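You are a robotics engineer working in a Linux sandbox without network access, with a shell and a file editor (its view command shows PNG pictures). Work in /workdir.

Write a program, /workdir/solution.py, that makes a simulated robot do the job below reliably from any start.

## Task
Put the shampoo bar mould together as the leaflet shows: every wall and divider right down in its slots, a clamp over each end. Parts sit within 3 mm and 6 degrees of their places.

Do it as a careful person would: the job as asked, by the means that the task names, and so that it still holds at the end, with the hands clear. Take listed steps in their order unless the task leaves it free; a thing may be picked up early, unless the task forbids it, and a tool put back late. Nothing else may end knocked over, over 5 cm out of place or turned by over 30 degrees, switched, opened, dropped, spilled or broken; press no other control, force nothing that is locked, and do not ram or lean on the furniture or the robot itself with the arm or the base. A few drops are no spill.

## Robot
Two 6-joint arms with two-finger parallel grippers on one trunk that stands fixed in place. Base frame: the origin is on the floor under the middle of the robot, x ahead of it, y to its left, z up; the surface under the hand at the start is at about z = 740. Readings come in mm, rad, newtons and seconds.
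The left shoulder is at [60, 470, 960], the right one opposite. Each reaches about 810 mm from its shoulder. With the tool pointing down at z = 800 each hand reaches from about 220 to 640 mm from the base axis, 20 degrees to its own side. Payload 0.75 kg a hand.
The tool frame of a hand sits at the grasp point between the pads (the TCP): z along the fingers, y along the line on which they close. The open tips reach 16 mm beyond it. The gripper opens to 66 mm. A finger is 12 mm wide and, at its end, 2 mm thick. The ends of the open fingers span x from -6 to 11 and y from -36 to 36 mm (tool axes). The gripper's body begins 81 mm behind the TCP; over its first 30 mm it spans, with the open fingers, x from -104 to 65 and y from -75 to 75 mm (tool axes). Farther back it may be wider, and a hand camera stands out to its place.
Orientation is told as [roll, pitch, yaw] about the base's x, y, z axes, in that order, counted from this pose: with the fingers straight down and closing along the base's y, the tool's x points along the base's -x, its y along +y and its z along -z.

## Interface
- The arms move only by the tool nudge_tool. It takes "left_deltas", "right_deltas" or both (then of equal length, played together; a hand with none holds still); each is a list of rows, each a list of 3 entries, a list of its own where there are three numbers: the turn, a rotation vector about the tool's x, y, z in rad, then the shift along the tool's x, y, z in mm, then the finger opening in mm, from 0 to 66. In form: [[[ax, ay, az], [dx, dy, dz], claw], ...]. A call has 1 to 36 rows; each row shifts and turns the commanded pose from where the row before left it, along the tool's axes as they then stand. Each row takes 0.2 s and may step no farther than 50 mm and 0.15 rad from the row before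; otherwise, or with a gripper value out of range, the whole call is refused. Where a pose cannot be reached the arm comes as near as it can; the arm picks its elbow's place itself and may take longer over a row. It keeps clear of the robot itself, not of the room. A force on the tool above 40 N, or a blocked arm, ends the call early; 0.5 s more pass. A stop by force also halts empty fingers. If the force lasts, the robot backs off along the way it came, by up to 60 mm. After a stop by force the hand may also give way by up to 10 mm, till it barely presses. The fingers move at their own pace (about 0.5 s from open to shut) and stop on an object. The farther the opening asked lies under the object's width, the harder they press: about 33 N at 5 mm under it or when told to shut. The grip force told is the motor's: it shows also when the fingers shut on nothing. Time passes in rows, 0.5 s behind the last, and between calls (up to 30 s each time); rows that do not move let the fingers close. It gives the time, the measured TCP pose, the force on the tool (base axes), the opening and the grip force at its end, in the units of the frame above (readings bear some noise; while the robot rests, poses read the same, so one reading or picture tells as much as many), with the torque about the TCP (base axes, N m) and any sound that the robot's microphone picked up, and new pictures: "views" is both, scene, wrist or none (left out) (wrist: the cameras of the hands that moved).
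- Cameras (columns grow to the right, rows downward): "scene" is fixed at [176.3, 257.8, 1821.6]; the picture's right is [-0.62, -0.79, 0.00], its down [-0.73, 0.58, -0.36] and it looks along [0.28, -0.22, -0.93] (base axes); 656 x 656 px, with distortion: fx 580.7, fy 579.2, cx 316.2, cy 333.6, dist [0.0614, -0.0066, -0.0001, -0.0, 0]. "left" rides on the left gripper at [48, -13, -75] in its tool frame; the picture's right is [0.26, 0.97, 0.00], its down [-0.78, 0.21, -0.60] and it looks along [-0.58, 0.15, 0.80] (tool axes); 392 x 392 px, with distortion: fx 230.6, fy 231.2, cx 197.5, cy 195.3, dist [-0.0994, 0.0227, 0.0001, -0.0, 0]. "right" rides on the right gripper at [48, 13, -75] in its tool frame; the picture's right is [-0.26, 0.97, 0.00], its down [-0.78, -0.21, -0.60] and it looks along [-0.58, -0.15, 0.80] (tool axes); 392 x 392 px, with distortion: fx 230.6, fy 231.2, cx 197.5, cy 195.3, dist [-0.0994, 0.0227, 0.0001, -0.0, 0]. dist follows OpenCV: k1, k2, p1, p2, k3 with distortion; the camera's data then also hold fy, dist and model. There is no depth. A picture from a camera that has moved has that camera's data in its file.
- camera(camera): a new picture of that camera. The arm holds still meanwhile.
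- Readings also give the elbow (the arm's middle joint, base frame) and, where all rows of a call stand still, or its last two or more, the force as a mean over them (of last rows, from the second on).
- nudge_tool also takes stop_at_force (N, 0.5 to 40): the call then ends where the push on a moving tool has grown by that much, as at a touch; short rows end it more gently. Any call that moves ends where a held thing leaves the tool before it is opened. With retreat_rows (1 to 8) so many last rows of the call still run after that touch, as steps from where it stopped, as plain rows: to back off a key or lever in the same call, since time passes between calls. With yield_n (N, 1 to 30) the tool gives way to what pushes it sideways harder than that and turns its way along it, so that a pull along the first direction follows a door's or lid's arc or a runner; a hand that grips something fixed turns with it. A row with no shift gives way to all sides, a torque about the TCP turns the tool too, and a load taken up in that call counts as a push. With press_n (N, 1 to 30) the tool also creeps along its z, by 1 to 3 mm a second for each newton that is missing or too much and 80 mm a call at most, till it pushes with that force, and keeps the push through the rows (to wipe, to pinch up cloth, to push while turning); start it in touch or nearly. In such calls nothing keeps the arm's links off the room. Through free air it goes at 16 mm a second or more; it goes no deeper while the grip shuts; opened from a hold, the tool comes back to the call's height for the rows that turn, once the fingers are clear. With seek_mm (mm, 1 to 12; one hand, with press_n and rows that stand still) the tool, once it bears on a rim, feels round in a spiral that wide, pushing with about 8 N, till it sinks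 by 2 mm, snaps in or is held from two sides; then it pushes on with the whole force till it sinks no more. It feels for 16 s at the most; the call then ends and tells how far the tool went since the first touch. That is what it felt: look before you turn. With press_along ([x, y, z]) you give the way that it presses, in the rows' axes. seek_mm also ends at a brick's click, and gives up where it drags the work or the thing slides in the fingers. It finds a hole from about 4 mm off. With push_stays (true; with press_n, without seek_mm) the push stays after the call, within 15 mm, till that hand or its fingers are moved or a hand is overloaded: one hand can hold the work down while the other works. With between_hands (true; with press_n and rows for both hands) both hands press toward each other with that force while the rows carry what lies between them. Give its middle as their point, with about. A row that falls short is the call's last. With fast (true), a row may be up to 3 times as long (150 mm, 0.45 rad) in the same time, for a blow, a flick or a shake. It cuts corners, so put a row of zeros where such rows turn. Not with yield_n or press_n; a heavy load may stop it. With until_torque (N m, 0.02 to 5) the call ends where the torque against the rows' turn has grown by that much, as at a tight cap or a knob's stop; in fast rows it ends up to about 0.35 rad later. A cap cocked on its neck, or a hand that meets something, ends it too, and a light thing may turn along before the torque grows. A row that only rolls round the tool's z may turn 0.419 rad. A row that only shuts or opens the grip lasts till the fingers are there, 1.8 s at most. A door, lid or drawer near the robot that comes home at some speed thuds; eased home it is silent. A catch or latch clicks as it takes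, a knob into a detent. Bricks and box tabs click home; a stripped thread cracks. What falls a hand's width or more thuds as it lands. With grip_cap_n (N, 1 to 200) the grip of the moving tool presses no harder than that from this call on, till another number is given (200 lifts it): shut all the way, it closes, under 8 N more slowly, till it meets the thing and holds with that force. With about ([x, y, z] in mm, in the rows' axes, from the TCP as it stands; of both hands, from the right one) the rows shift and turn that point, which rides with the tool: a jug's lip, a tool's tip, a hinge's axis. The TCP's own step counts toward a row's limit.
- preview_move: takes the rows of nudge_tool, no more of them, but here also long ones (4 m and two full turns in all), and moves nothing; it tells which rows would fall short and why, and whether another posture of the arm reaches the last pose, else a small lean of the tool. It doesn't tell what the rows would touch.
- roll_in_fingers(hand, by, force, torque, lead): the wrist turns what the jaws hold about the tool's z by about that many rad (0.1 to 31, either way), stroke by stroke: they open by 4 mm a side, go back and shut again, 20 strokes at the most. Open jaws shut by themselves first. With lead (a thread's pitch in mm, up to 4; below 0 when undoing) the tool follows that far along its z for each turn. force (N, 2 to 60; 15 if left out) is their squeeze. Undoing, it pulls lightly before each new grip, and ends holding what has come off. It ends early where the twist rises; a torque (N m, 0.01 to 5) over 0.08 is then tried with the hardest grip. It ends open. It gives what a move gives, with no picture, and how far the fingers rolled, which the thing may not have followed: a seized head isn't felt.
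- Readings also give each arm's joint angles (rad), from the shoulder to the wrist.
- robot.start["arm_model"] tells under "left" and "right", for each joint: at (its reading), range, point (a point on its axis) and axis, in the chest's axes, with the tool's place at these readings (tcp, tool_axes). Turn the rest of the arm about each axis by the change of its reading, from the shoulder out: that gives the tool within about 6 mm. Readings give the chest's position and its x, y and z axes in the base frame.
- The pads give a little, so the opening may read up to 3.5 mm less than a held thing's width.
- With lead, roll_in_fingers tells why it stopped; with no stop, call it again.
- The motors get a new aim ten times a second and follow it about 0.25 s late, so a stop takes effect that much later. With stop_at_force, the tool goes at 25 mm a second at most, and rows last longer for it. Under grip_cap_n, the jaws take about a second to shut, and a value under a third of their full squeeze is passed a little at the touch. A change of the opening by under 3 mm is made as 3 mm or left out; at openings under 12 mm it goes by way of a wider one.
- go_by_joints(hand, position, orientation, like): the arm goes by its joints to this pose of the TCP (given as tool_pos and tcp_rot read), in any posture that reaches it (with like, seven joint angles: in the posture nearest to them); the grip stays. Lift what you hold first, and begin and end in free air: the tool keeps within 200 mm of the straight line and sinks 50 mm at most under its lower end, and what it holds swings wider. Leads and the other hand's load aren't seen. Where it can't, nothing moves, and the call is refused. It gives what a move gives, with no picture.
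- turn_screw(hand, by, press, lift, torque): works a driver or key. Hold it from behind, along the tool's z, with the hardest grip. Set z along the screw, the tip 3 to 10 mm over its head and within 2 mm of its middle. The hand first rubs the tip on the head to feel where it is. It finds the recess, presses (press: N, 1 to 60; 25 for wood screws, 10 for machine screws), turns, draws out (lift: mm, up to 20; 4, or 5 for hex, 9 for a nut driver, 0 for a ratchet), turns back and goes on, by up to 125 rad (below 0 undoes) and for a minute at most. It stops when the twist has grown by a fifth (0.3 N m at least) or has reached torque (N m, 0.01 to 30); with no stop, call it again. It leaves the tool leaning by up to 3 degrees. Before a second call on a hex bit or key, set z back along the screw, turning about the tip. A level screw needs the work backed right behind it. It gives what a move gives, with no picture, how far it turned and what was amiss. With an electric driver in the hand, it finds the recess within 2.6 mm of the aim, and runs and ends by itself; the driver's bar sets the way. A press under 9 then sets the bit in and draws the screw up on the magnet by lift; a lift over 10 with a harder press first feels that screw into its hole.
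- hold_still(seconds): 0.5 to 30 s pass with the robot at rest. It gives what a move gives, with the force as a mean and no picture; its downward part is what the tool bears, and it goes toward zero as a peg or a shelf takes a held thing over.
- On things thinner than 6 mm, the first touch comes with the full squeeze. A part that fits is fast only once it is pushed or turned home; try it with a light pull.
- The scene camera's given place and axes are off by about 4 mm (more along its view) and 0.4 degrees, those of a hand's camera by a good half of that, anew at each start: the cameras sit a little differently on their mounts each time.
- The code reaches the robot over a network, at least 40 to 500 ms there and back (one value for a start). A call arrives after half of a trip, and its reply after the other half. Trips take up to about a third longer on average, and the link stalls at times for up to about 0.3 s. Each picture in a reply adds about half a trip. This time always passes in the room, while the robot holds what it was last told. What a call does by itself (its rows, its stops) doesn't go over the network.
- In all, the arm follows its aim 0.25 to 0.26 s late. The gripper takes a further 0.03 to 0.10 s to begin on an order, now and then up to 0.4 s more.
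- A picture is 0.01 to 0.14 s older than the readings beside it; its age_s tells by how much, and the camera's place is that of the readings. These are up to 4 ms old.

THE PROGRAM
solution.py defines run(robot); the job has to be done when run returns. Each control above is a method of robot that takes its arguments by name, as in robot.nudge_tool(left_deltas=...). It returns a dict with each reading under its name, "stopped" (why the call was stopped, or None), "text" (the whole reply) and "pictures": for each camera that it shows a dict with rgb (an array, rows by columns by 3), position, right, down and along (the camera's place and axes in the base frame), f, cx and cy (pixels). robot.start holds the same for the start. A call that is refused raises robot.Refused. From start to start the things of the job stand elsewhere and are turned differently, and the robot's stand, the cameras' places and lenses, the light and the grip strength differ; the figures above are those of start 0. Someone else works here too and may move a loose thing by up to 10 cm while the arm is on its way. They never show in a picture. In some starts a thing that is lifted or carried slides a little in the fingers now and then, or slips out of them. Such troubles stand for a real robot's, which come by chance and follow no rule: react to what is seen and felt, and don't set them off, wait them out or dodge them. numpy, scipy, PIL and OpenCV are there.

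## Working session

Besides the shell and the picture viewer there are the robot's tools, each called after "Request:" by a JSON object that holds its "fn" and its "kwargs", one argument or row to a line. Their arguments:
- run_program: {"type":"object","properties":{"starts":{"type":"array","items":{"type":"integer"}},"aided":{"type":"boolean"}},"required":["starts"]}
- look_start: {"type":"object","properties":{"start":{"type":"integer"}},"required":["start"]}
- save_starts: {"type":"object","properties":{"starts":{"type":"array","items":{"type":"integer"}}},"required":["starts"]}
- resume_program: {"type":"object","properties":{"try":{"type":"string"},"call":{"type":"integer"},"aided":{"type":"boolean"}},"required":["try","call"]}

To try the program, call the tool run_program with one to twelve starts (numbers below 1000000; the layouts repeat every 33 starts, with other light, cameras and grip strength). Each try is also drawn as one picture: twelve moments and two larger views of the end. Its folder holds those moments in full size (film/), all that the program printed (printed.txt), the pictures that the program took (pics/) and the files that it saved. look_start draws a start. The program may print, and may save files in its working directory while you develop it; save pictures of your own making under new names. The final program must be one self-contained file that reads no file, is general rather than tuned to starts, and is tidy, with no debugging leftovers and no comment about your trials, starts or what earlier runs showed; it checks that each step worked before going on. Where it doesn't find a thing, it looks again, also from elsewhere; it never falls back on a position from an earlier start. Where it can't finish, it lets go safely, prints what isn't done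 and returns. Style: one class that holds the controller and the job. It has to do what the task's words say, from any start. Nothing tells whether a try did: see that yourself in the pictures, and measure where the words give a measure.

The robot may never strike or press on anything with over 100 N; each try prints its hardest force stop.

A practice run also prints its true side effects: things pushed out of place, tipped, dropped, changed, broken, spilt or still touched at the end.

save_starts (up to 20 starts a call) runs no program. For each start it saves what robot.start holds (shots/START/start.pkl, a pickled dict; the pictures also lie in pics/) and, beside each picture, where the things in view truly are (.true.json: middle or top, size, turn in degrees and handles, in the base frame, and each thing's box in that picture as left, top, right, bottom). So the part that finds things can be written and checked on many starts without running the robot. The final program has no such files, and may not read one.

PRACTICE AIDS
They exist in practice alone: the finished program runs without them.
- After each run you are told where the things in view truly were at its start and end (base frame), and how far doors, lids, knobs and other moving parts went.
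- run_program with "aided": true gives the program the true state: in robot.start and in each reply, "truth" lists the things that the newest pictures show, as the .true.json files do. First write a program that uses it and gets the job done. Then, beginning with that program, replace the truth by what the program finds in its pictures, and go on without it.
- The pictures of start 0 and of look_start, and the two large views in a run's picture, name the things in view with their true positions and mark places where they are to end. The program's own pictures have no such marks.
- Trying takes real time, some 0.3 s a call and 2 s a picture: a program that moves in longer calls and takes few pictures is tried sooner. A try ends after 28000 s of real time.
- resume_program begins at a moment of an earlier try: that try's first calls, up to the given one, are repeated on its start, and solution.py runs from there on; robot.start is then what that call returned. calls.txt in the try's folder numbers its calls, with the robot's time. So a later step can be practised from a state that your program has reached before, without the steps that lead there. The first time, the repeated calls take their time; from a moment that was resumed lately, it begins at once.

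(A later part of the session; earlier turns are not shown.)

```bash
cd /workdir; cat > tab.py <<'E'
import json,sys,pickle
from collections import Counter
for s in range(40):
    th={}
    for c in ['scene','left','right']:
        for t in json.load(open(f'shots/{s}/pics/000_{c}.true.json'))['things']:
            if 'centre' in t and 'size' in t: th[(t['name'],tuple(t['centre']))]=t
    d=pickle.load(open(f'shots/{s}/start.pkl','rb'))
    print('start',s,'cam',d['pictures']['scene']['position'],d['pictures']['scene']['f'],d['pictures']['left']['f'], d['chest position'])
    for k in sorted(th):
        t=th[k]
        if t['name'] in('mould base','mould clamp','parts board'): print('   ',t['name'],t['centre'],t['size'],t['yaw'],t['tilt'],t['foot_top_z'])
    c=Counter(k[0] for k in th)
    print('   ',[c[n] for n in ['mould side','mould end','long divider','short divider']], [n for n in c if not any(w in n for w in ['mould','divider','board'])])
E
python3 tab.py
```

```text
start 0 cam [ 176.3  257.8 1821.6] 580.7 230.6 [-0.1, 0.1, 960.1]
    mould base [481.0, 50.0, 752.0] [270.0, 156.0, 24.0] -28.0 0 [740.0, 764.0]
    mould clamp [435.0, 411.0, 774.0] [134.0, 14.0, 46.0] 72.0 0 [751.0, 797.0]
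    mould clamp [448.0, -258.0, 774.0] [134.0, 14.0, 46.0] -90.0 0 [751.0, 797.0]
    parts board [536.0, 376.0, 759.0] [285.0, 265.0, 38.0] -88.0 0 [740.0, 778.0]
    parts board [548.0, -259.0, 759.0] [285.0, 265.0, 38.0] -90.0 0 [740.0, 778.0]
    [2, 2, 1, 4] []
start 1 cam [ 258.9 -153.3 1866.3] 542.0 230.6 [0.1, 0.1, 960.1]
    mould base [528.0, 16.0, 752.0] [270.0, 156.0, 24.0] 168.0 0 [740.0, 764.0]
    mould clamp [370.0, -315.0, 747.0] [134.0, 14.0, 46.0] 112.0 90 [740.0, 754.0]
    mould clamp [392.0, 353.0, 767.0] [134.0, 14.0, 46.0] -152.0 4 [740.0, 795.0]
    parts board [555.0, -335.0, 759.0] [285.0, 265.0, 38.0] -90.0 0 [740.0, 778.0]
    [2, 2, 1, 4] ['laundry tub']
start 2 cam [ 220.1  371.5 1820.7] 615.0 230.6 [0.0, 0.1, 960.1]
    mould base [567.0, 63.0, 752.0] [270.0, 156.0, 24.0] -87.0 0 [740.0, 764.0]
    mould clamp [380.0, 419.0, 767.0] [134.0, 14.0, 46.0] -139.0 4 [740.0, 795.0]
    mould clamp [389.0, -196.0, 767.0] [134.0, 14.0, 46.0] -151.0 4 [740.0, 795.0]
    parts board [531.0, 385.0, 759.0] [285.0, 265.0, 38.0] -88.0 0 [740.0, 778.0]
    parts board [551.0, -240.0, 759.0] [285.0, 265.0, 38.0] -90.0 0 [740.0, 778.0]
    [2, 2, 1, 4] []
start 3 cam [ 251.5  748.3 1495.9] 692.8 230.6 [-0.0, 0.0, 960.1]
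    mould base [569.0, 19.0, 752.0] [270.0, 156.0, 24.0] -89.0 0 [740.0, 764.0]
    mould clamp [412.0, 319.0, 773.0] [134.0, 14.0, 46.0] -103.0 10 [748.0, 798.0]
    mould clamp [429.0, -314.0, 772.0] [134.0, 14.0, 46.0] -12.0 8 [740.0, 804.0]
    parts board [555.0, -285.0, 759.0] [285.0, 265.0, 38.0] -90.0 0 [740.0, 778.0]
    [2, 2, 1, 4] []
start 4 cam [ 224.   137.  1858.8] 568.4 230.6 [-0.2, -0.2, 960.1]
    mould base [528.0, -18.0, 752.0] [270.0, 156.0, 24.0] -89.0 0 [740.0, 764.0]
    mould clamp [367.0, 263.0, 763.0] [134.0, 14.0, 46.0] 66.0 0 [740.0, 786.0]
    mould clamp [370.0, -357.0, 763.0] [134.0, 14.0, 46.0] -61.0 0 [740.0, 786.0]
    parts board [555.0, -335.0, 759.0] [285.0, 265.0, 38.0] -90.0 0 [740.0, 778.0]
    [2, 2, 1, 4] ['laundry tub']
start 5 cam [ 250.6   21.4 1873. ] 603.3 230.6 [-0.2, -0.0, 960.0]
    mould base [589.0, 77.0, 752.0] [270.0, 156.0, 24.0] -87.0 0 [740.0, 764.0]
    mould clamp [355.0, 378.0, 763.0] [134.0, 14.0, 46.0] 152.0 0 [740.0, 786.0]
    mould clamp [367.0, -219.0, 763.0] [134.0, 14.0, 46.0] -70.0 0 [740.0, 786.0]
    parts board [555.0, -235.0, 759.0] [285.0, 265.0, 38.0] -90.0 0 [740.0, 778.0]
    [2, 2, 1, 4] []
start 6 cam [ 227.2   21.7 1871.7] 614.9 230.6 [0.1, -0.1, 960.0]
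    mould base [521.0, -43.0, 752.0] [270.0, 156.0, 24.0] -86.0 0 [740.0, 764.0]
    mould clamp [365.0, 267.0, 763.0] [134.0, 14.0, 46.0] -59.0 0 [740.0, 786.0]
    mould clamp [415.0, -326.0, 763.0] [134.0, 14.0, 46.0] -92.0 0 [740.0, 786.0]
    parts board [555.0, 275.0, 759.0] [285.0, 265.0, 38.0] -90.0 0 [740.0, 778.0]
    parts board [557.0, -347.0, 759.0] [285.0, 265.0, 38.0] -90.0 0 [740.0, 778.0]
    [2, 2, 1, 4] []
start 7 cam [ 169.4  220.8 1859.9] 560.6 230.6 [-0.1, -0.1, 960.0]
    mould base [518.0, 42.0, 752.0] [270.0, 156.0, 24.0] -169.0 0 [740.0, 764.0]
    mould clamp [353.0, -225.0, 763.0] [134.0, 14.0, 46.0] -161.0 0 [740.0, 786.0]
    mould clamp [392.0, 446.0, 763.0] [134.0, 14.0, 46.0] 101.0 0 [740.0, 786.0]
    parts board [551.0, -256.0, 759.0] [285.0, 265.0, 38.0] -91.0 0 [740.0, 778.0]
    parts board [559.0, 382.0, 759.0] [285.0, 265.0, 38.0] -89.0 0 [740.0, 778.0]
    [2, 2, 1, 4] ['leaflet']
start 8 cam [ 218.2 -111.9 1854.8] 541.8 230.6 [-0.1, 0.1, 960.0]
    mould base [586.0, 68.0, 752.0] [270.0, 156.0, 24.0] -90.0 0 [740.0, 764.0]
    mould clamp [363.0, 439.0, 767.0] [134.0, 14.0, 46.0] -157.0 4 [740.0, 795.0]
    mould clamp [366.0, -243.0, 763.0] [134.0, 14.0, 46.0] -94.0 0 [740.0, 786.0]
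    parts board [555.0, -235.0, 759.0] [285.0, 265.0, 38.0] -90.0 0 [740.0, 778.0]
    [2, 2, 1, 4] []
start 9 cam [   8.8 -361.7 2130.6] 731.8 230.6 [0.1, -0.1, 960.0]
    mould base [525.0, -40.0, 752.0] [270.0, 156.0, 24.0] -167.0 0 [740.0, 764.0]
    mould clamp [346.0, 275.0, 767.0] [134.0, 14.0, 46.0] -35.0 4 [740.0, 795.0]
    mould clamp [409.0, -358.0, 754.0] [134.0, 14.0, 46.0] 135.0 90 [740.0, 768.0]
    parts board [525.0, 261.0, 759.0] [285.0, 265.0, 38.0] -78.0 0 [740.0, 778.0]
    parts board [553.0, -331.0, 759.0] [285.0, 265.0, 38.0] -91.0 0 [740.0, 778.0]
    [2, 2, 1, 4] []
start 10 cam [ 236.  -109.1 1853.1] 542.2 230.6 [-0.1, 0.0, 960.1]
    mould base [528.0, 114.0, 752.0] [270.0, 156.0, 24.0] -7.0 0 [740.0, 764.0]
    mould clamp [407.0, 393.0, 767.0] [134.0, 14.0, 46.0] -13.0 4 [740.0, 795.0]
    mould clamp [505.0, -235.0, 774.0] [134.0, 14.0, 46.0] -90.0 0 [751.0, 797.0]
    parts board [605.0, -235.0, 759.0] [285.0, 265.0, 38.0] -90.0 0 [740.0, 778.0]
    [2, 2, 1, 4] []
start 11 cam [ 173.2 -263.4 1837.9] 533.5 230.6 [-0.1, 0.0, 960.1]
    mould base [486.0, -11.0, 752.0] [270.0, 156.0, 24.0] 159.0 0 [740.0, 764.0]
    mould clamp [388.0, 376.0, 767.0] [134.0, 14.0, 46.0] 32.0 4 [740.0, 795.0]
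    mould clamp [427.0, -380.0, 773.0] [134.0, 14.0, 46.0] -168.0 9 [740.0, 806.0]
    parts board [549.0, -351.0, 759.0] [285.0, 265.0, 38.0] -92.0 0 [740.0, 778.0]
    parts board [552.0, 305.0, 759.0] [285.0, 265.0, 38.0] -90.0 0 [740.0, 778.0]
    [2, 2, 1, 4] []
start 12 cam [ 239.5  -42.  1875.3] 471.3 230.6 [-0.1, 0.0, 959.9]
    mould base [504.0, 15.0, 752.0] [270.0, 156.0, 24.0] -150.0 0 [740.0, 764.0]
    mould clamp [371.0, -342.0, 767.0] [134.0, 14.0, 46.0] -163.0 4 [740.0, 795.0]
    mould clamp [431.0, 407.0, 767.0] [134.0, 14.0, 46.0] -97.0 4 [740.0, 795.0]
    parts board [549.0, 328.0, 759.0] [285.0, 265.0, 38.0] -87.0 0 [740.0, 778.0]
    parts board [550.0, -286.0, 759.0] [285.0, 265.0, 38.0] -88.0 0 [740.0, 778.0]
    [2, 2, 1, 4] []
start 13 cam [ 105.2 -160.1 1832.9] 544.6 230.6 [0.0, -0.0, 959.9]
    mould base [539.0, 14.0, 752.0] [270.0, 156.0, 24.0] 10.0 0 [740.0, 764.0]
    mould clamp [359.0, 279.0, 763.0] [134.0, 14.0, 46.0] -83.0 0 [740.0, 786.0]
    mould clamp [430.0, -352.0, 772.0] [134.0, 14.0, 46.0] -27.0 9 [740.0, 805.0]
    parts board [530.0, 292.0, 759.0] [285.0, 265.0, 38.0] -88.0 0 [740.0, 778.0]
    parts board [554.0, -332.0, 759.0] [285.0, 265.0, 38.0] -93.0 0 [740.0, 778.0]
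    [2, 2, 1, 4] []
start 14 cam [ -12.5 -105.9 2169.6] 778.5 230.6 [-0.1, -0.1, 960.2]
    mould base [540.0, -39.0, 752.0] [270.0, 156.0, 24.0] 164.0 0 [740.0, 764.0]
    mould clamp [384.0, -323.0, 767.0] [134.0, 14.0, 46.0] 127.0 4 [740.0, 795.0]
    mould clamp [415.0, 317.0, 767.0] [134.0, 14.0, 46.0] -103.0 4 [740.0, 795.0]
    parts board [544.0, 290.0, 759.0] [285.0, 265.0, 38.0] -86.0 0 [740.0, 778.0]
    parts board [549.0, -358.0, 759.0] [285.0, 265.0, 38.0] -89.0 0 [740.0, 778.0]
    [2, 2, 1, 4] []
start 15 cam [ 230.1 -227.2 1820.1] 558.6 230.6 [-0.0, 0.1, 959.9]
    mould base [493.0, 61.0, 752.0] [270.0, 156.0, 24.0] 150.0 0 [740.0, 764.0]
    mould clamp [381.0, -282.0, 767.0] [134.0, 14.0, 46.0] 35.0 4 [740.0, 795.0]
    mould clamp [394.0, 442.0, 763.0] [134.0, 14.0, 46.0] 85.0 0 [740.0, 786.0]
    parts board [555.0, -235.0, 759.0] [285.0, 265.0, 38.0] -90.0 0 [740.0, 778.0]
    parts board [555.0, 375.0, 759.0] [285.0, 265.0, 38.0] -90.0 0 [740.0, 778.0]
    [2, 2, 1, 4] []
start 16 cam [ 278.   -16.  1862.5] 539.4 230.6 [0.0, -0.0, 959.8]
    mould base [498.0, 15.0, 752.0] [270.0, 156.0, 24.0] -164.0 0 [740.0, 764.0]
    mould clamp [414.0, -278.0, 771.0] [134.0, 14.0, 46.0] -171.0 7 [740.0, 801.0]
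    mould clamp [422.0, 385.0, 767.0] [134.0, 14.0, 46.0] 58.0 4 [740.0, 795.0]
    parts board [555.0, -285.0, 759.0] [285.0, 265.0, 38.0] -90.0 0 [740.0, 778.0]
    [2, 2, 1, 4] []
start 17 cam [  71.8  300.6 2143.6] 802.4 230.6 [0.0, -0.1, 959.9]
    mould base [554.0, -28.0, 752.0] [270.0, 156.0, 24.0] -96.0 0 [740.0, 764.0]
    mould clamp [397.0, -319.0, 767.0] [134.0, 14.0, 46.0] -131.0 4 [740.0, 795.0]
    mould clamp [416.0, 356.0, 771.0] [134.0, 14.0, 46.0] -27.0 7 [740.0, 802.0]
    parts board [555.0, -335.0, 759.0] [285.0, 265.0, 38.0] -90.0 0 [740.0, 778.0]
    [2, 2, 1, 4] ['laundry tub']
start 18 cam [ 194.2 -331.1 1827.8] 581.3 230.6 [0.1, 0.0, 960.1]
    mould base [515.0, -44.0, 752.0] [270.0, 156.0, 24.0] 28.0 0 [740.0, 764.0]
    mould clamp [374.0, -386.0, 763.0] [134.0, 14.0, 46.0] -82.0 0 [740.0, 786.0]
    mould clamp [457.0, 379.0, 756.0] [134.0, 14.0, 46.0] 119.0 90 [749.0, 763.0]
    parts board [539.0, 259.0, 759.0] [285.0, 265.0, 38.0] -97.0 0 [740.0, 778.0]
    parts board [551.0, -342.0, 759.0] [285.0, 265.0, 38.0] -89.0 0 [740.0, 778.0]
    [2, 2, 1, 4] []
start 19 cam [-273.6  762.4 1655.4] 783.9 230.6 [0.0, 0.2, 960.0]
    mould base [491.0, -4.0, 752.0] [270.0, 156.0, 24.0] 161.0 0 [740.0, 764.0]
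    mould clamp [421.0, -321.0, 771.0] [134.0, 14.0, 46.0] 46.0 10 [740.0, 802.0]
    mould clamp [439.0, 324.0, 773.0] [134.0, 14.0, 46.0] -36.0 11 [740.0, 807.0]
    parts board [551.0, -343.0, 759.0] [285.0, 265.0, 38.0] -93.0 0 [740.0, 778.0]
    parts board [555.0, 275.0, 759.0] [285.0, 265.0, 38.0] -90.0 0 [740.0, 778.0]
    [2, 2, 1, 4] ['laundry tub']
start 20 cam [ 204.5  256.5 1823. ] 592.6 230.6 [0.1, -0.2, 960.0]
    mould base [509.0, 35.0, 752.0] [270.0, 156.0, 24.0] 158.0 0 [740.0, 764.0]
    mould clamp [401.0, -234.0, 767.0] [134.0, 14.0, 46.0] 105.0 4 [740.0, 795.0]
    mould clamp [432.0, 372.0, 774.0] [134.0, 14.0, 46.0] -49.0 13 [740.0, 808.0]
    parts board [544.0, 345.0, 759.0] [285.0, 265.0, 38.0] -92.0 0 [740.0, 778.0]
    parts board [550.0, -260.0, 759.0] [285.0, 265.0, 38.0] -88.0 0 [740.0, 778.0]
    [2, 2, 1, 4] []
start 21 cam [ 189.4  202.7 1830.7] 560.7 230.6 [-0.1, -0.1, 959.8]
    mould base [560.0, 18.0, 752.0] [270.0, 156.0, 24.0] -88.0 0 [740.0, 764.0]
    mould clamp [374.0, -280.0, 767.0] [134.0, 14.0, 46.0] -135.0 4 [740.0, 795.0]
    mould clamp [378.0, 354.0, 767.0] [134.0, 14.0, 46.0] -1.0 4 [740.0, 795.0]
    parts board [551.0, -284.0, 759.0] [285.0, 265.0, 38.0] -89.0 0 [740.0, 778.0]
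    parts board [558.0, 315.0, 759.0] [285.0, 265.0, 38.0] -90.0 0 [740.0, 778.0]
    [2, 2, 1, 4] []
start 22 cam [ 263.4  588.  1663.5] 582.3 230.6 [0.1, -0.0, 960.0]
    mould base [522.0, -19.0, 752.0] [270.0, 156.0, 24.0] -76.0 0 [740.0, 764.0]
    mould clamp [390.0, 374.0, 767.0] [134.0, 14.0, 46.0] 34.0 4 [740.0, 795.0]
    mould clamp [393.0, -307.0, 763.0] [134.0, 14.0, 46.0] 83.0 0 [740.0, 786.0]
    parts board [555.0, -335.0, 759.0] [285.0, 265.0, 38.0] -90.0 0 [740.0, 778.0]
    [2, 2, 1, 4] []
start 23 cam [ 275.7  -72.9 1876. ] 516.2 230.6 [-0.2, 0.2, 959.9]
    mould base [528.0, -37.0, 752.0] [270.0, 156.0, 24.0] -89.0 0 [740.0, 764.0]
    mould clamp [370.0, -350.0, 763.0] [134.0, 14.0, 46.0] 66.0 0 [740.0, 786.0]
    mould clamp [377.0, 329.0, 767.0] [134.0, 14.0, 46.0] 129.0 4 [740.0, 795.0]
    parts board [549.0, 276.0, 759.0] [285.0, 265.0, 38.0] -86.0 0 [740.0, 778.0]
    parts board [553.0, -342.0, 759.0] [285.0, 265.0, 38.0] -90.0 0 [740.0, 778.0]
    [2, 2, 1, 4] []
start 24 cam [ 208.8  262.6 1838.5] 588.8 230.6 [0.0, 0.2, 960.1]
    mould base [563.0, 68.0, 752.0] [270.0, 156.0, 24.0] -84.0 0 [740.0, 764.0]
    mould clamp [420.0, -208.0, 771.0] [134.0, 14.0, 46.0] 37.0 9 [740.0, 803.0]
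    mould clamp [427.0, 450.0, 767.0] [134.0, 14.0, 46.0] -113.0 4 [740.0, 795.0]
    parts board [548.0, -246.0, 759.0] [285.0, 265.0, 38.0] -90.0 0 [740.0, 778.0]
    parts board [555.0, 375.0, 759.0] [285.0, 265.0, 38.0] -90.0 0 [740.0, 778.0]
    [2, 2, 1, 4] []
start 25 cam [ 248.9  233.  1815.4] 606.9 230.6 [-0.2, 0.1, 960.1]
    mould base [492.0, -56.0, 752.0] [270.0, 156.0, 24.0] 9.0 0 [740.0, 764.0]
    mould clamp [434.0, 344.0, 767.0] [134.0, 14.0, 46.0] -133.0 4 [740.0, 795.0]
    mould clamp [440.0, -353.0, 774.0] [134.0, 14.0, 46.0] -80.0 6 [749.0, 798.0]
    parts board [555.0, -335.0, 759.0] [285.0, 265.0, 38.0] -90.0 0 [740.0, 778.0]
    [2, 2, 1, 4] []
start 26 cam [ 116.8  190.9 1837.9] 578.4 230.6 [0.1, -0.1, 960.1]
    mould base [517.0, 31.0, 752.0] [270.0, 156.0, 24.0] -7.0 0 [740.0, 764.0]
    mould clamp [364.0, -214.0, 763.0] [134.0, 14.0, 46.0] -64.0 0 [740.0, 786.0]
    mould clamp [365.0, 415.0, 763.0] [134.0, 14.0, 46.0] -89.0 0 [740.0, 786.0]
    parts board [550.0, 373.0, 759.0] [285.0, 265.0, 38.0] -86.0 0 [740.0, 778.0]
    parts board [560.0, -250.0, 759.0] [285.0, 265.0, 38.0] -90.0 0 [740.0, 778.0]
    [2, 2, 1, 4] []
start 27 cam [ 251.5  -28.1 1880.1] 552.7 230.6 [0.1, 0.1, 960.0]
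    mould base [478.0, 60.0, 752.0] [270.0, 156.0, 24.0] -173.0 0 [740.0, 764.0]
    mould clamp [379.0, 467.0, 767.0] [134.0, 14.0, 46.0] 179.0 4 [740.0, 795.0]
    mould clamp [455.0, -254.0, 774.0] [134.0, 14.0, 46.0] -93.0 0 [751.0, 797.0]
    parts board [524.0, 382.0, 759.0] [285.0, 265.0, 38.0] -90.0 0 [740.0, 778.0]
    parts board [555.0, -259.0, 759.0] [285.0, 265.0, 38.0] -93.0 0 [740.0, 778.0]
    [2, 2, 1, 4] []
start 28 cam [ 188.3   35.4 1842.4] 579.4 230.6 [0.0, -0.1, 959.8]
    mould base [565.0, 70.0, 752.0] [270.0, 156.0, 24.0] -90.0 0 [740.0, 764.0]
    mould clamp [414.0, -269.0, 771.0] [134.0, 14.0, 46.0] -5.0 7 [740.0, 801.0]
    mould clamp [418.0, 418.0, 772.0] [134.0, 14.0, 46.0] 88.0 0 [749.0, 795.0]
    parts board [549.0, 374.0, 759.0] [285.0, 265.0, 38.0] -90.0 0 [740.0, 778.0]
    parts board [555.0, -235.0, 759.0] [285.0, 265.0, 38.0] -90.0 0 [740.0, 778.0]
    [2, 2, 1, 4] []
start 29 cam [ 190.9 -112.5 1857.4] 545.0 230.6 [-0.0, -0.1, 960.0]
    mould base [528.0, -29.0, 752.0] [270.0, 156.0, 24.0] -12.0 0 [740.0, 764.0]
    mould clamp [367.0, -340.0, 767.0] [134.0, 14.0, 46.0] 16.0 4 [740.0, 795.0]
    mould clamp [441.0, 317.0, 774.0] [134.0, 14.0, 46.0] 119.0 2 [749.0, 799.0]
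    parts board [555.0, -335.0, 759.0] [285.0, 265.0, 38.0] -90.0 0 [740.0, 778.0]
    [2, 2, 1, 4] []
start 30 cam [ 270.3  -12.1 1855.2] 546.5 230.6 [-0.2, -0.0, 960.0]
    mould base [503.0, -24.0, 752.0] [270.0, 156.0, 24.0] 162.0 0 [740.0, 764.0]
    mould clamp [416.0, 354.0, 767.0] [134.0, 14.0, 46.0] -10.0 4 [740.0, 795.0]
    mould clamp [426.0, -379.0, 772.0] [134.0, 14.0, 46.0] -34.0 9 [740.0, 804.0]
    parts board [544.0, 262.0, 759.0] [285.0, 265.0, 38.0] -96.0 0 [740.0, 778.0]
    parts board [550.0, -340.0, 759.0] [285.0, 265.0, 38.0] -90.0 0 [740.0, 778.0]
    [2, 2, 1, 4] []
start 31 cam [  92.3 -300.1 2169.3] 810.5 230.6 [0.0, 0.0, 960.2]
    mould base [560.0, -25.0, 752.0] [270.0, 156.0, 24.0] -92.0 0 [740.0, 764.0]
    mould clamp [420.0, 384.0, 763.0] [134.0, 14.0, 46.0] -121.0 0 [740.0, 786.0]
    mould clamp [432.0, -335.0, 772.0] [134.0, 14.0, 46.0] 148.0 9 [740.0, 804.0]
    parts board [556.0, -340.0, 759.0] [285.0, 265.0, 38.0] -91.0 0 [740.0, 778.0]
    [2, 2, 1, 4] []
start 32 cam [ 184.1  327.8 1821.8] 580.8 230.6 [0.0, -0.1, 959.9]
    mould base [523.0, 38.0, 752.0] [270.0, 156.0, 24.0] -23.0 0 [740.0, 764.0]
    mould clamp [357.0, -258.0, 763.0] [134.0, 14.0, 46.0] -69.0 0 [740.0, 786.0]
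    mould clamp [390.0, 336.0, 767.0] [134.0, 14.0, 46.0] -141.0 4 [740.0, 795.0]
    parts board [555.0, -285.0, 759.0] [285.0, 265.0, 38.0] -90.0 0 [740.0, 778.0]
    parts board [559.0, 340.0, 759.0] [285.0, 265.0, 38.0] -91.0 0 [740.0, 778.0]
    [2, 2, 1, 4] []
start 33 cam [ 245.4   59.7 1861.8] 583.0 230.6 [0.2, 0.1, 959.9]
    mould base [481.0, 50.0, 752.0] [270.0, 156.0, 24.0] -28.0 0 [740.0, 764.0]
    mould clamp [435.0, 411.0, 774.0] [134.0, 14.0, 46.0] 72.0 0 [751.0, 797.0]
    mould clamp [448.0, -259.0, 774.0] [134.0, 14.0, 46.0] -90.0 0 [751.0, 797.0]
    parts board [536.0, 376.0, 759.0] [285.0, 265.0, 38.0] -88.0 0 [740.0, 778.0]
    parts board [548.0, -259.0, 759.0] [285.0, 265.0, 38.0] -90.0 0 [740.0, 778.0]
    [2, 2, 1, 4] []
start 34 cam [ 256.6 -118.4 1870. ] 528.9 230.6 [-0.1, -0.0, 959.9]
    mould base [528.0, 17.0, 752.0] [270.0, 156.0, 24.0] 168.0 0 [740.0, 764.0]
    mould clamp [370.0, -315.0, 747.0] [134.0, 14.0, 46.0] 112.0 90 [740.0, 754.0]
    mould clamp [392.0, 353.0, 767.0] [134.0, 14.0, 46.0] -152.0 4 [740.0, 795.0]
    parts board [555.0, -335.0, 759.0] [285.0, 265.0, 38.0] -90.0 0 [740.0, 778.0]
    parts board [558.0, 293.0, 759.0] [285.0, 265.0, 38.0] -91.0 0 [740.0, 778.0]
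    [2, 2, 1, 4] []
start 35 cam [ 195.6 -517.2 1658.4] 617.9 230.6 [-0.1, 0.0, 960.1]
    mould base [567.0, 63.0, 752.0] [270.0, 156.0, 24.0] -87.0 0 [740.0, 764.0]
    mould clamp [380.0, 419.0, 767.0] [134.0, 14.0, 46.0] -139.0 4 [740.0, 795.0]
    mould clamp [389.0, -196.0, 767.0] [134.0, 14.0, 46.0] -151.0 4 [740.0, 795.0]
    parts board [531.0, 385.0, 759.0] [285.0, 265.0, 38.0] -88.0 0 [740.0, 778.0]
    parts board [551.0, -240.0, 759.0] [285.0, 265.0, 38.0] -90.0 0 [740.0, 778.0]
    [2, 2, 1, 4] []
start 36 cam [ 257.   345.7 1794.9] 635.4 230.6 [-0.1, 0.1, 960.0]
    mould base [569.0, 19.0, 752.0] [270.0, 156.0, 24.0] -89.0 0 [740.0, 764.0]
    mould clamp [412.0, 318.0, 773.0] [134.0, 14.0, 46.0] -103.0 10 [748.0, 798.0]
    mould clamp [429.0, -314.0, 772.0] [134.0, 14.0, 46.0] -12.0 8 [740.0, 804.0]
    parts board [534.0, 322.0, 759.0] [285.0, 265.0, 38.0] -93.0 0 [740.0, 778.0]
    parts board [555.0, -285.0, 759.0] [285.0, 265.0, 38.0] -90.0 0 [740.0, 778.0]
    [2, 2, 1, 4] []
start 37 cam [ 133.1   46.  1848.5] 573.4 230.6 [-0.1, -0.0, 959.9]
    mould base [528.0, -18.0, 752.0] [270.0, 156.0, 24.0] -89.0 0 [740.0, 764.0]
    mould clamp [367.0, 263.0, 763.0] [134.0, 14.0, 46.0] 66.0 0 [740.0, 786.0]
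    mould clamp [370.0, -357.0, 763.0] [134.0, 14.0, 46.0] -61.0 0 [740.0, 786.0]
    parts board [555.0, -335.0, 759.0] [285.0, 265.0, 38.0] -90.0 0 [740.0, 778.0]
    [2, 2, 1, 4] []
start 38 cam [ 277.5  340.8 1837.9] 623.1 230.6 [-0.1, -0.0, 959.9]
    mould base [589.0, 77.0, 752.0] [270.0, 156.0, 24.0] -87.0 0 [740.0, 764.0]
    mould clamp [355.0, 378.0, 763.0] [134.0, 14.0, 46.0] 152.0 0 [740.0, 786.0]
    mould clamp [367.0, -219.0, 763.0] [134.0, 14.0, 46.0] -70.0 0 [740.0, 786.0]
    parts board [555.0, -235.0, 759.0] [285.0, 265.0, 38.0] -90.0 0 [740.0, 778.0]
    parts board [555.0, 375.0, 759.0] [285.0, 265.0, 38.0] -90.0 0 [740.0, 778.0]
    [2, 2, 1, 4] []
start 39 cam [ 269.5  -63.5 1880.8] 606.8 230.6 [0.0, 0.0, 960.0]
    mould base [521.0, -44.0, 752.0] [270.0, 156.0, 24.0] -86.0 0 [740.0, 764.0]
    mould clamp [365.0, 267.0, 763.0] [134.0, 14.0, 46.0] -59.0 0 [740.0, 786.0]
    mould clamp [415.0, -326.0, 763.0] [134.0, 14.0, 46.0] -92.0 0 [740.0, 786.0]
    parts board [555.0, 275.0, 759.0] [285.0, 265.0, 38.0] -90.0 0 [740.0, 778.0]
    parts board [557.0, -347.0, 759.0] [285.0, 265.0, 38.0] -90.0 0 [740.0, 778.0]
    [2, 2, 1, 4] ['laundry tub']
```

```bash
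cd /workdir; mkdir -p v; python3 -c "
import cv2
for s in [3,22,35,19]:
    im=cv2.imread(f'shots/{s}/pics/000_scene.png')
    cv2.imwrite(f'v/s{s}.png',cv2.resize(im,None,fx=2,fy=2,interpolation=cv2.INTER_CUBIC))
"
```

```text
(no output)
```

View /workdir/v/s3.png

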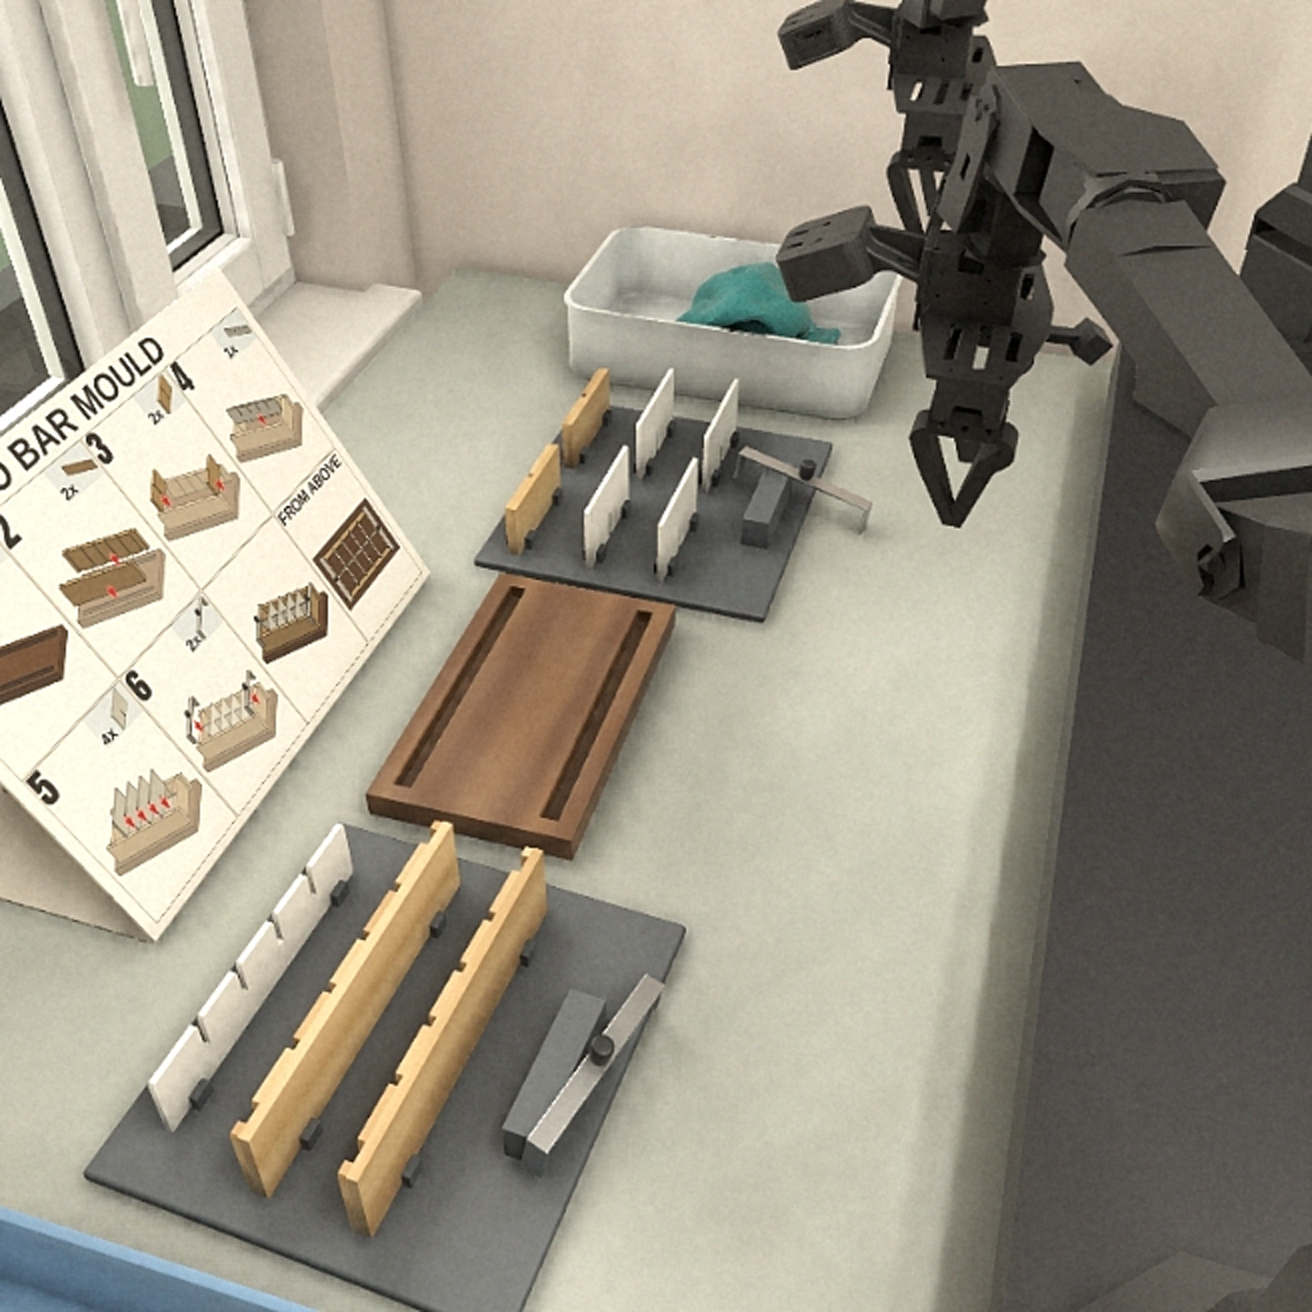

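View /workdir/v/s35.png

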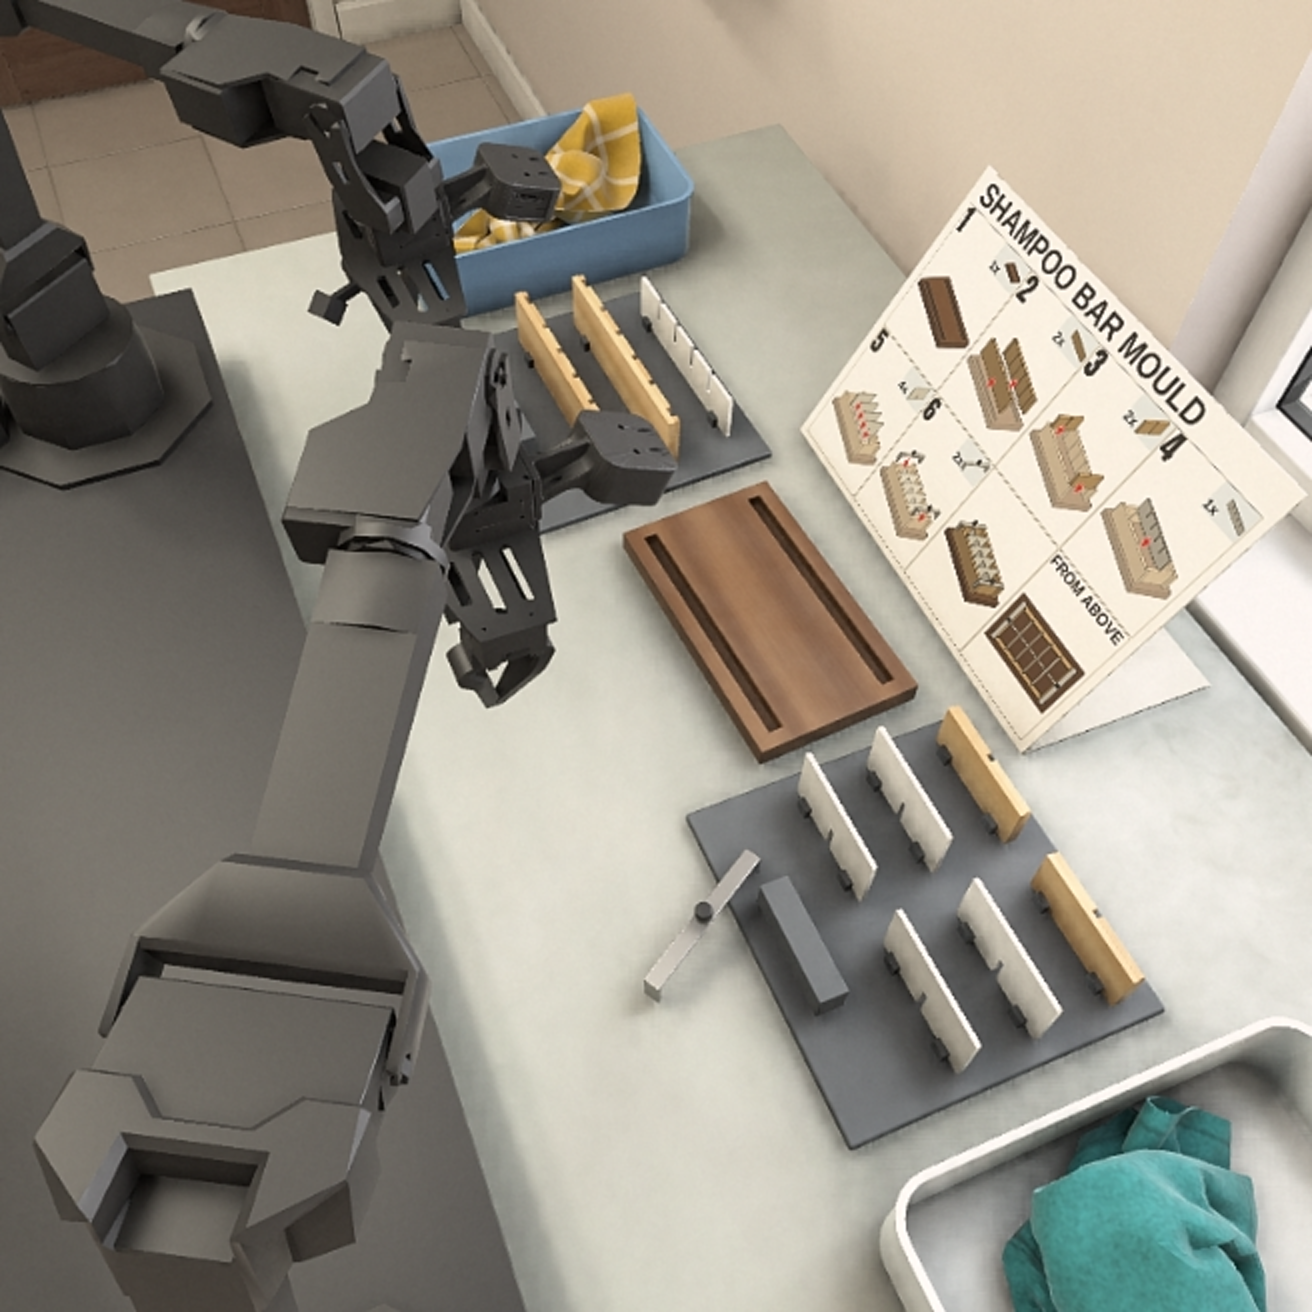

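```bash
cd /workdir; cat > lib0.py <<'E'
import numpy as np, pickle
from scipy.spatial.transform import Rotation as Rot
R0=np.diag([-1.,1,-1])
def rpy2R(r): return Rot.from_euler('xyz',r).as_matrix()@R0
class C:
    def __init__(s,robot):
        s.r=robot; s.last=robot.start; s.log=[]
        s.cmd={h:s.pose(h) for h in('left','right')}
        s.claw={'left':66,'right':66}
    def pose(s,h): return np.array(s.last[h+'_tool_pos'],float), rpy2R(s.last[h+'_tcp_rot'])
    def rows(s,h,p,R,step=30,claw=None,frm=None):
        p0,Ra=frm or s.cmd[h]
        rv=Rot.from_matrix(Ra.T@R).as_rotvec()
        n=int(max(1,np.ceil(np.linalg.norm(p-p0)/step),np.ceil(np.linalg.norm(rv)/0.13)))
        out=[];Rc=Ra
        if claw is not None: s.claw[h]=claw
        for i in range(n):
            out.append([list(rv/n),list(Rc.T@(p-p0)/n),s.claw[h]])
            Rc=Rc@Rot.from_rotvec(rv/n).as_matrix()
        return out
    def go(s,h,p,rpy=(0,0,0),views=None,claw=None,step=30,**k):
        p=np.array(p,float);R=rpy2R(rpy)
        rows=s.rows(h,p,R,step,claw)
        if views: k['views']=views
        s.last=s.r.nudge_tool(**{h+'_deltas':rows},**k)
        s.cmd[h]=(p,R)
        s.rep(h,f'go {p} {np.round(rpy,3)}')
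        return s.last
    def rep(s,h,t=''):
        l=s.last; s.log.append(l)
        print(f"{l['time_s']:.1f}",h,t,'->',l[h+'_tool_pos'],l[h+'_tcp_rot'],'F',l[h+'_contact_force'],'w',l[h+'_width'],l[h+'_finger_force'],l['stopped'])
    def save(s): pickle.dump(s.log,open('log.pkl','wb'))
E
cat lib0.py > solution.py; cat >> solution.py <<'E'
def run(robot):
    c=C(robot)
    print(robot.start.get('truth'))
    for i in range(3):
        c.last=robot.nudge_tool(left_deltas=[[[0,0,0],[0,0,0],66]]); c.rep('left','zero')
    print(c.last['text'])
    c.go('left',[400,200,1000])
    for i in range(3):
        c.last=robot.nudge_tool(left_deltas=[[[0,0,0],[0,0,0],66]]); c.rep('left','zero')
    c.go('left',[560,120,960],[0,-0.3,0],views='wrist',claw=66)
    print(c.last['text'])
    c.go('left',[620,120,900],[0,-0.4,0],views='wrist')
    c.go('left',[620,30,900],[0,-0.4,0],views='wrist')
    c.go('left',[620,-50,900],[0,-0.4,0],views='wrist')
    c.go('left',[480,50,900],[0,0,0],views='wrist')
    c.go('left',[480,50,820],[0,0,-0.49],views='wrist')
    c.go('left',[480,50,900],[0,0,0])
    c.go('left',[480,375,900],[0,0,0],views='wrist')
    c.go('left',[480,375,840],[0,0,0],views='wrist')
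    c.go('left',[560,375,840],[0,0,0],views='wrist')
    c.go('left',[560,375,840],[0,0,1.57],views='wrist')
    c.go('left',[500,375,840],[0,0,1.57],views='wrist')
    c.go('left',[435,411,830],[0,0,1.26],views='wrist')
    c.go('left',[435,411,830],[0,0,-0.3],views='wrist',claw=0)
    c.go('right',[480,-259,900],[0,0,0],views='wrist')
    c.go('right',[480,-187,840],[0,0,0],views='wrist')
    c.go('right',[620,-187,840],[0,0,0],views='wrist')
    c.go('right',[649,-187,830],[0,0,-1.57],views='both')
    c.save()
E
```

```text
(no output)
```

Request:
{"fn": "run_program", "kwargs": {
  "starts": [0],
  "aided": true
}}

```text
start 0: the program ran to its end; ended at 38 s after 25 calls; force stops 0; side effects: md cross2 is still touched; picture: runs/004_start0/film.png
truly, at the start (base frame, mm): mould base middle [481.0, 50.0, 752.0], turned -28.0 degrees; mould side middle [501.0, 375.0, 780.0], turned -88.0 degrees; mould end middle [649.0, -188.0, 774.0], turned -90.0 degrees; mould clamp middle [448.0, -258.0, 774.0], turned -90.0 degrees; mould side middle [565.0, 378.0, 780.0], turned -88.0 degrees; mould end middle [648.0, -332.0, 774.0], turned -90.0 degrees; mould clamp middle [435.0, 411.0, 774.0], turned 72.0 degrees; long divider middle [635.0, 381.0, 774.0], turned -88.0 degrees; short divider middle [514.0, -187.0, 780.0], turned -90.0 degrees; short divider middle [513.0, -331.0, 780.0], turned -90.0 degrees; short divider middle [579.0, -187.0, 780.0], turned -90.0 degrees; short divider middle [578.0, -331.0, 780.0], turned -90.0 degrees; parts board middle [548.0, -259.0, 759.0], turned -90.0 degrees; parts board middle [536.0, 376.0, 759.0], turned -88.0 degrees
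truly, at the end (base frame, mm): mould base middle [481.0, 50.0, 752.0], turned -28.0 degrees; mould side middle [501.0, 375.0, 780.0], turned -88.0 degrees; mould end middle [649.0, -188.0, 774.0], turned -90.0 degrees; mould clamp middle [448.0, -258.0, 774.0], turned -90.0 degrees; mould side middle [565.0, 378.0, 780.0], turned -88.0 degrees; mould end middle [648.0, -332.0, 774.0], turned -90.0 degrees; mould clamp middle [435.0, 411.0, 774.0], turned 72.0 degrees; long divider middle [635.0, 381.0, 774.0], turned -88.0 degrees; short divider middle [514.0, -187.0, 780.0], turned -90.0 degrees; short divider middle [513.0, -331.0, 780.0], turned -90.0 degrees; short divider middle [575.0, -186.0, 780.0], turned -90.0 degrees; short divider middle [578.0, -331.0, 780.0], turned -90.0 degrees; parts board middle [548.0, -259.0, 759.0], turned -90.0 degrees; laundry tub middle [580.0, 679.0, 782.0], turned -90.0 degrees; checked towel middle [599.0, 702.0, 770.0], its own corners [[490.0, 686.0, 745.0], [563.0, 601.0, 752.0], [739.0, 779.0, 831.0], [525.0, 673.0, 804.0]], 17% lying open; parts board middle [536.0, 376.0, 759.0], turned -88.0 degrees
ue: [-0.02, 0.02, -0.01]
right_width: 66.1
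right_finger_force: 0.0
right_joint angles: [0.876, 0.112, 0.0, 1.456, 0.002, 1.59, 0.871]
right_elbow: [119.2, -398.9, 1250.9]
left joints allow a turn about the tool's z of: [3.665, -2.269]
chest position: [-0.1, 0.1, 960.1]
chest axes: [[1.0, 0.0, 0.0], [0.0, 1.0, 0.0], [0.0, 0.0, 1.0]]
9.5 left go [620. 120. 900.] [ 0.  -0.4  0. ] -> [606.7, 117.7, 915.9] [-0.014, -0.373, 0.007] F [-4.0, 3.4, 1.1] w 66.1 0.0 None
10.3 left go [620.  30. 900.] [ 0.  -0.4  0. ] -> [606.2, 118.8, 907.3] [0.0, -0.365, 0.002] F [1.8, -1.4, 0.1] w 66.1 0.0 None
11.2 left go [620. -50. 900.] [ 0.  -0.4  0. ] -> [604.9, 116.9, 909.6] [-0.004, -0.368, 0.0] F [-3.5, 2.1, 0.2] w 66.1 0.1 None
13.1 left go [480.  50. 900.] [0 0 0] -> [465.6, 216.4, 907.1] [0.003, 0.03, 0.0] F [10.6, -6.2, -1.2] w 66.1 0.1 None
14.6 left go [480.  50. 820.] [ 0.    0.   -0.49] -> [464.6, 216.1, 841.3] [-0.016, 0.014, -0.485] F [1.1, -1.4, 4.0] w 66.1 0.1 None
16.0 left go [480.  50. 900.] [0 0 0] -> [461.0, 217.6, 903.2] [0.009, 0.05, -0.007] F [1.7, -1.3, -5.7] w 66.1 0.0 None
18.8 left go [480. 375. 900.] [0 0 0] -> [462.6, 538.4, 911.1] [-0.017, 0.03, 0.0] F [-7.1, -1.0, -2.8] w 66.1 0.1 None
19.9 left go [480. 375. 840.] [0 0 0] -> [465.2, 539.2, 857.1] [-0.014, 0.018, -0.002] F [1.0, -0.4, 3.8] w 66.1 0.1 None
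21.1 left go [560. 375. 840.] [0 0 0] -> [540.0, 540.6, 850.8] [-0.016, 0.024, -0.003] F [-9.9, -1.3, -0.3] w 66.1 0.1 None
24.4 left go [560. 375. 840.] [0.   0.   1.57] -> [541.3, 539.5, 850.7] [0.03, 0.019, 1.567] F [-6.2, -1.3, 1.0] w 66.1 0.0 None
25.4 left go [500. 375. 840.] [0.   0.   1.57] -> [483.1, 537.4, 844.6] [0.044, 0.021, 1.569] F [11.4, 0.4, -2.0] w 66.1 0.0 None
26.7 left go [435. 411. 830.] [0.   0.   1.26] -> [418.1, 573.6, 837.8] [0.031, 0.033, 1.267] F [9.1, 2.8, -3.7] w 66.1 0.0 None
29.7 left go [435. 411. 830.] [ 0.   0.  -0.3] -> [416.9, 573.6, 837.9] [-0.035, 0.028, -0.299] F [4.8, 1.3, -3.6] w 0.0 25.7 None
32.2 right go [ 480. -259.  900.] [0 0 0] -> [476.3, -260.0, 900.8] [-0.002, 0.014, -0.002] F [-9.9, -4.7, -0.2] w 66.1 0.0 None
33.9 right go [ 480. -187.  840.] [0 0 0] -> [477.2, -188.4, 841.2] [0.0, 0.012, 0.002] F [-10.0, -7.0, 1.7] w 66.1 0.1 None
35.5 right go [ 620. -187.  840.] [0 0 0] -> [589.2, -185.0, 842.7] [0.009, -0.002, -0.002] F [-5.8, -3.6, 0.8] w 66.1 0.0 None
37.9 right go [ 649. -187.  830.] [ 0.    0.   -1.57] -> [597.7, -192.2, 828.6] [0.019, -0.002, -0.874] F [8.6, 4.3, 2.7] w 65.7 0.1 None
```

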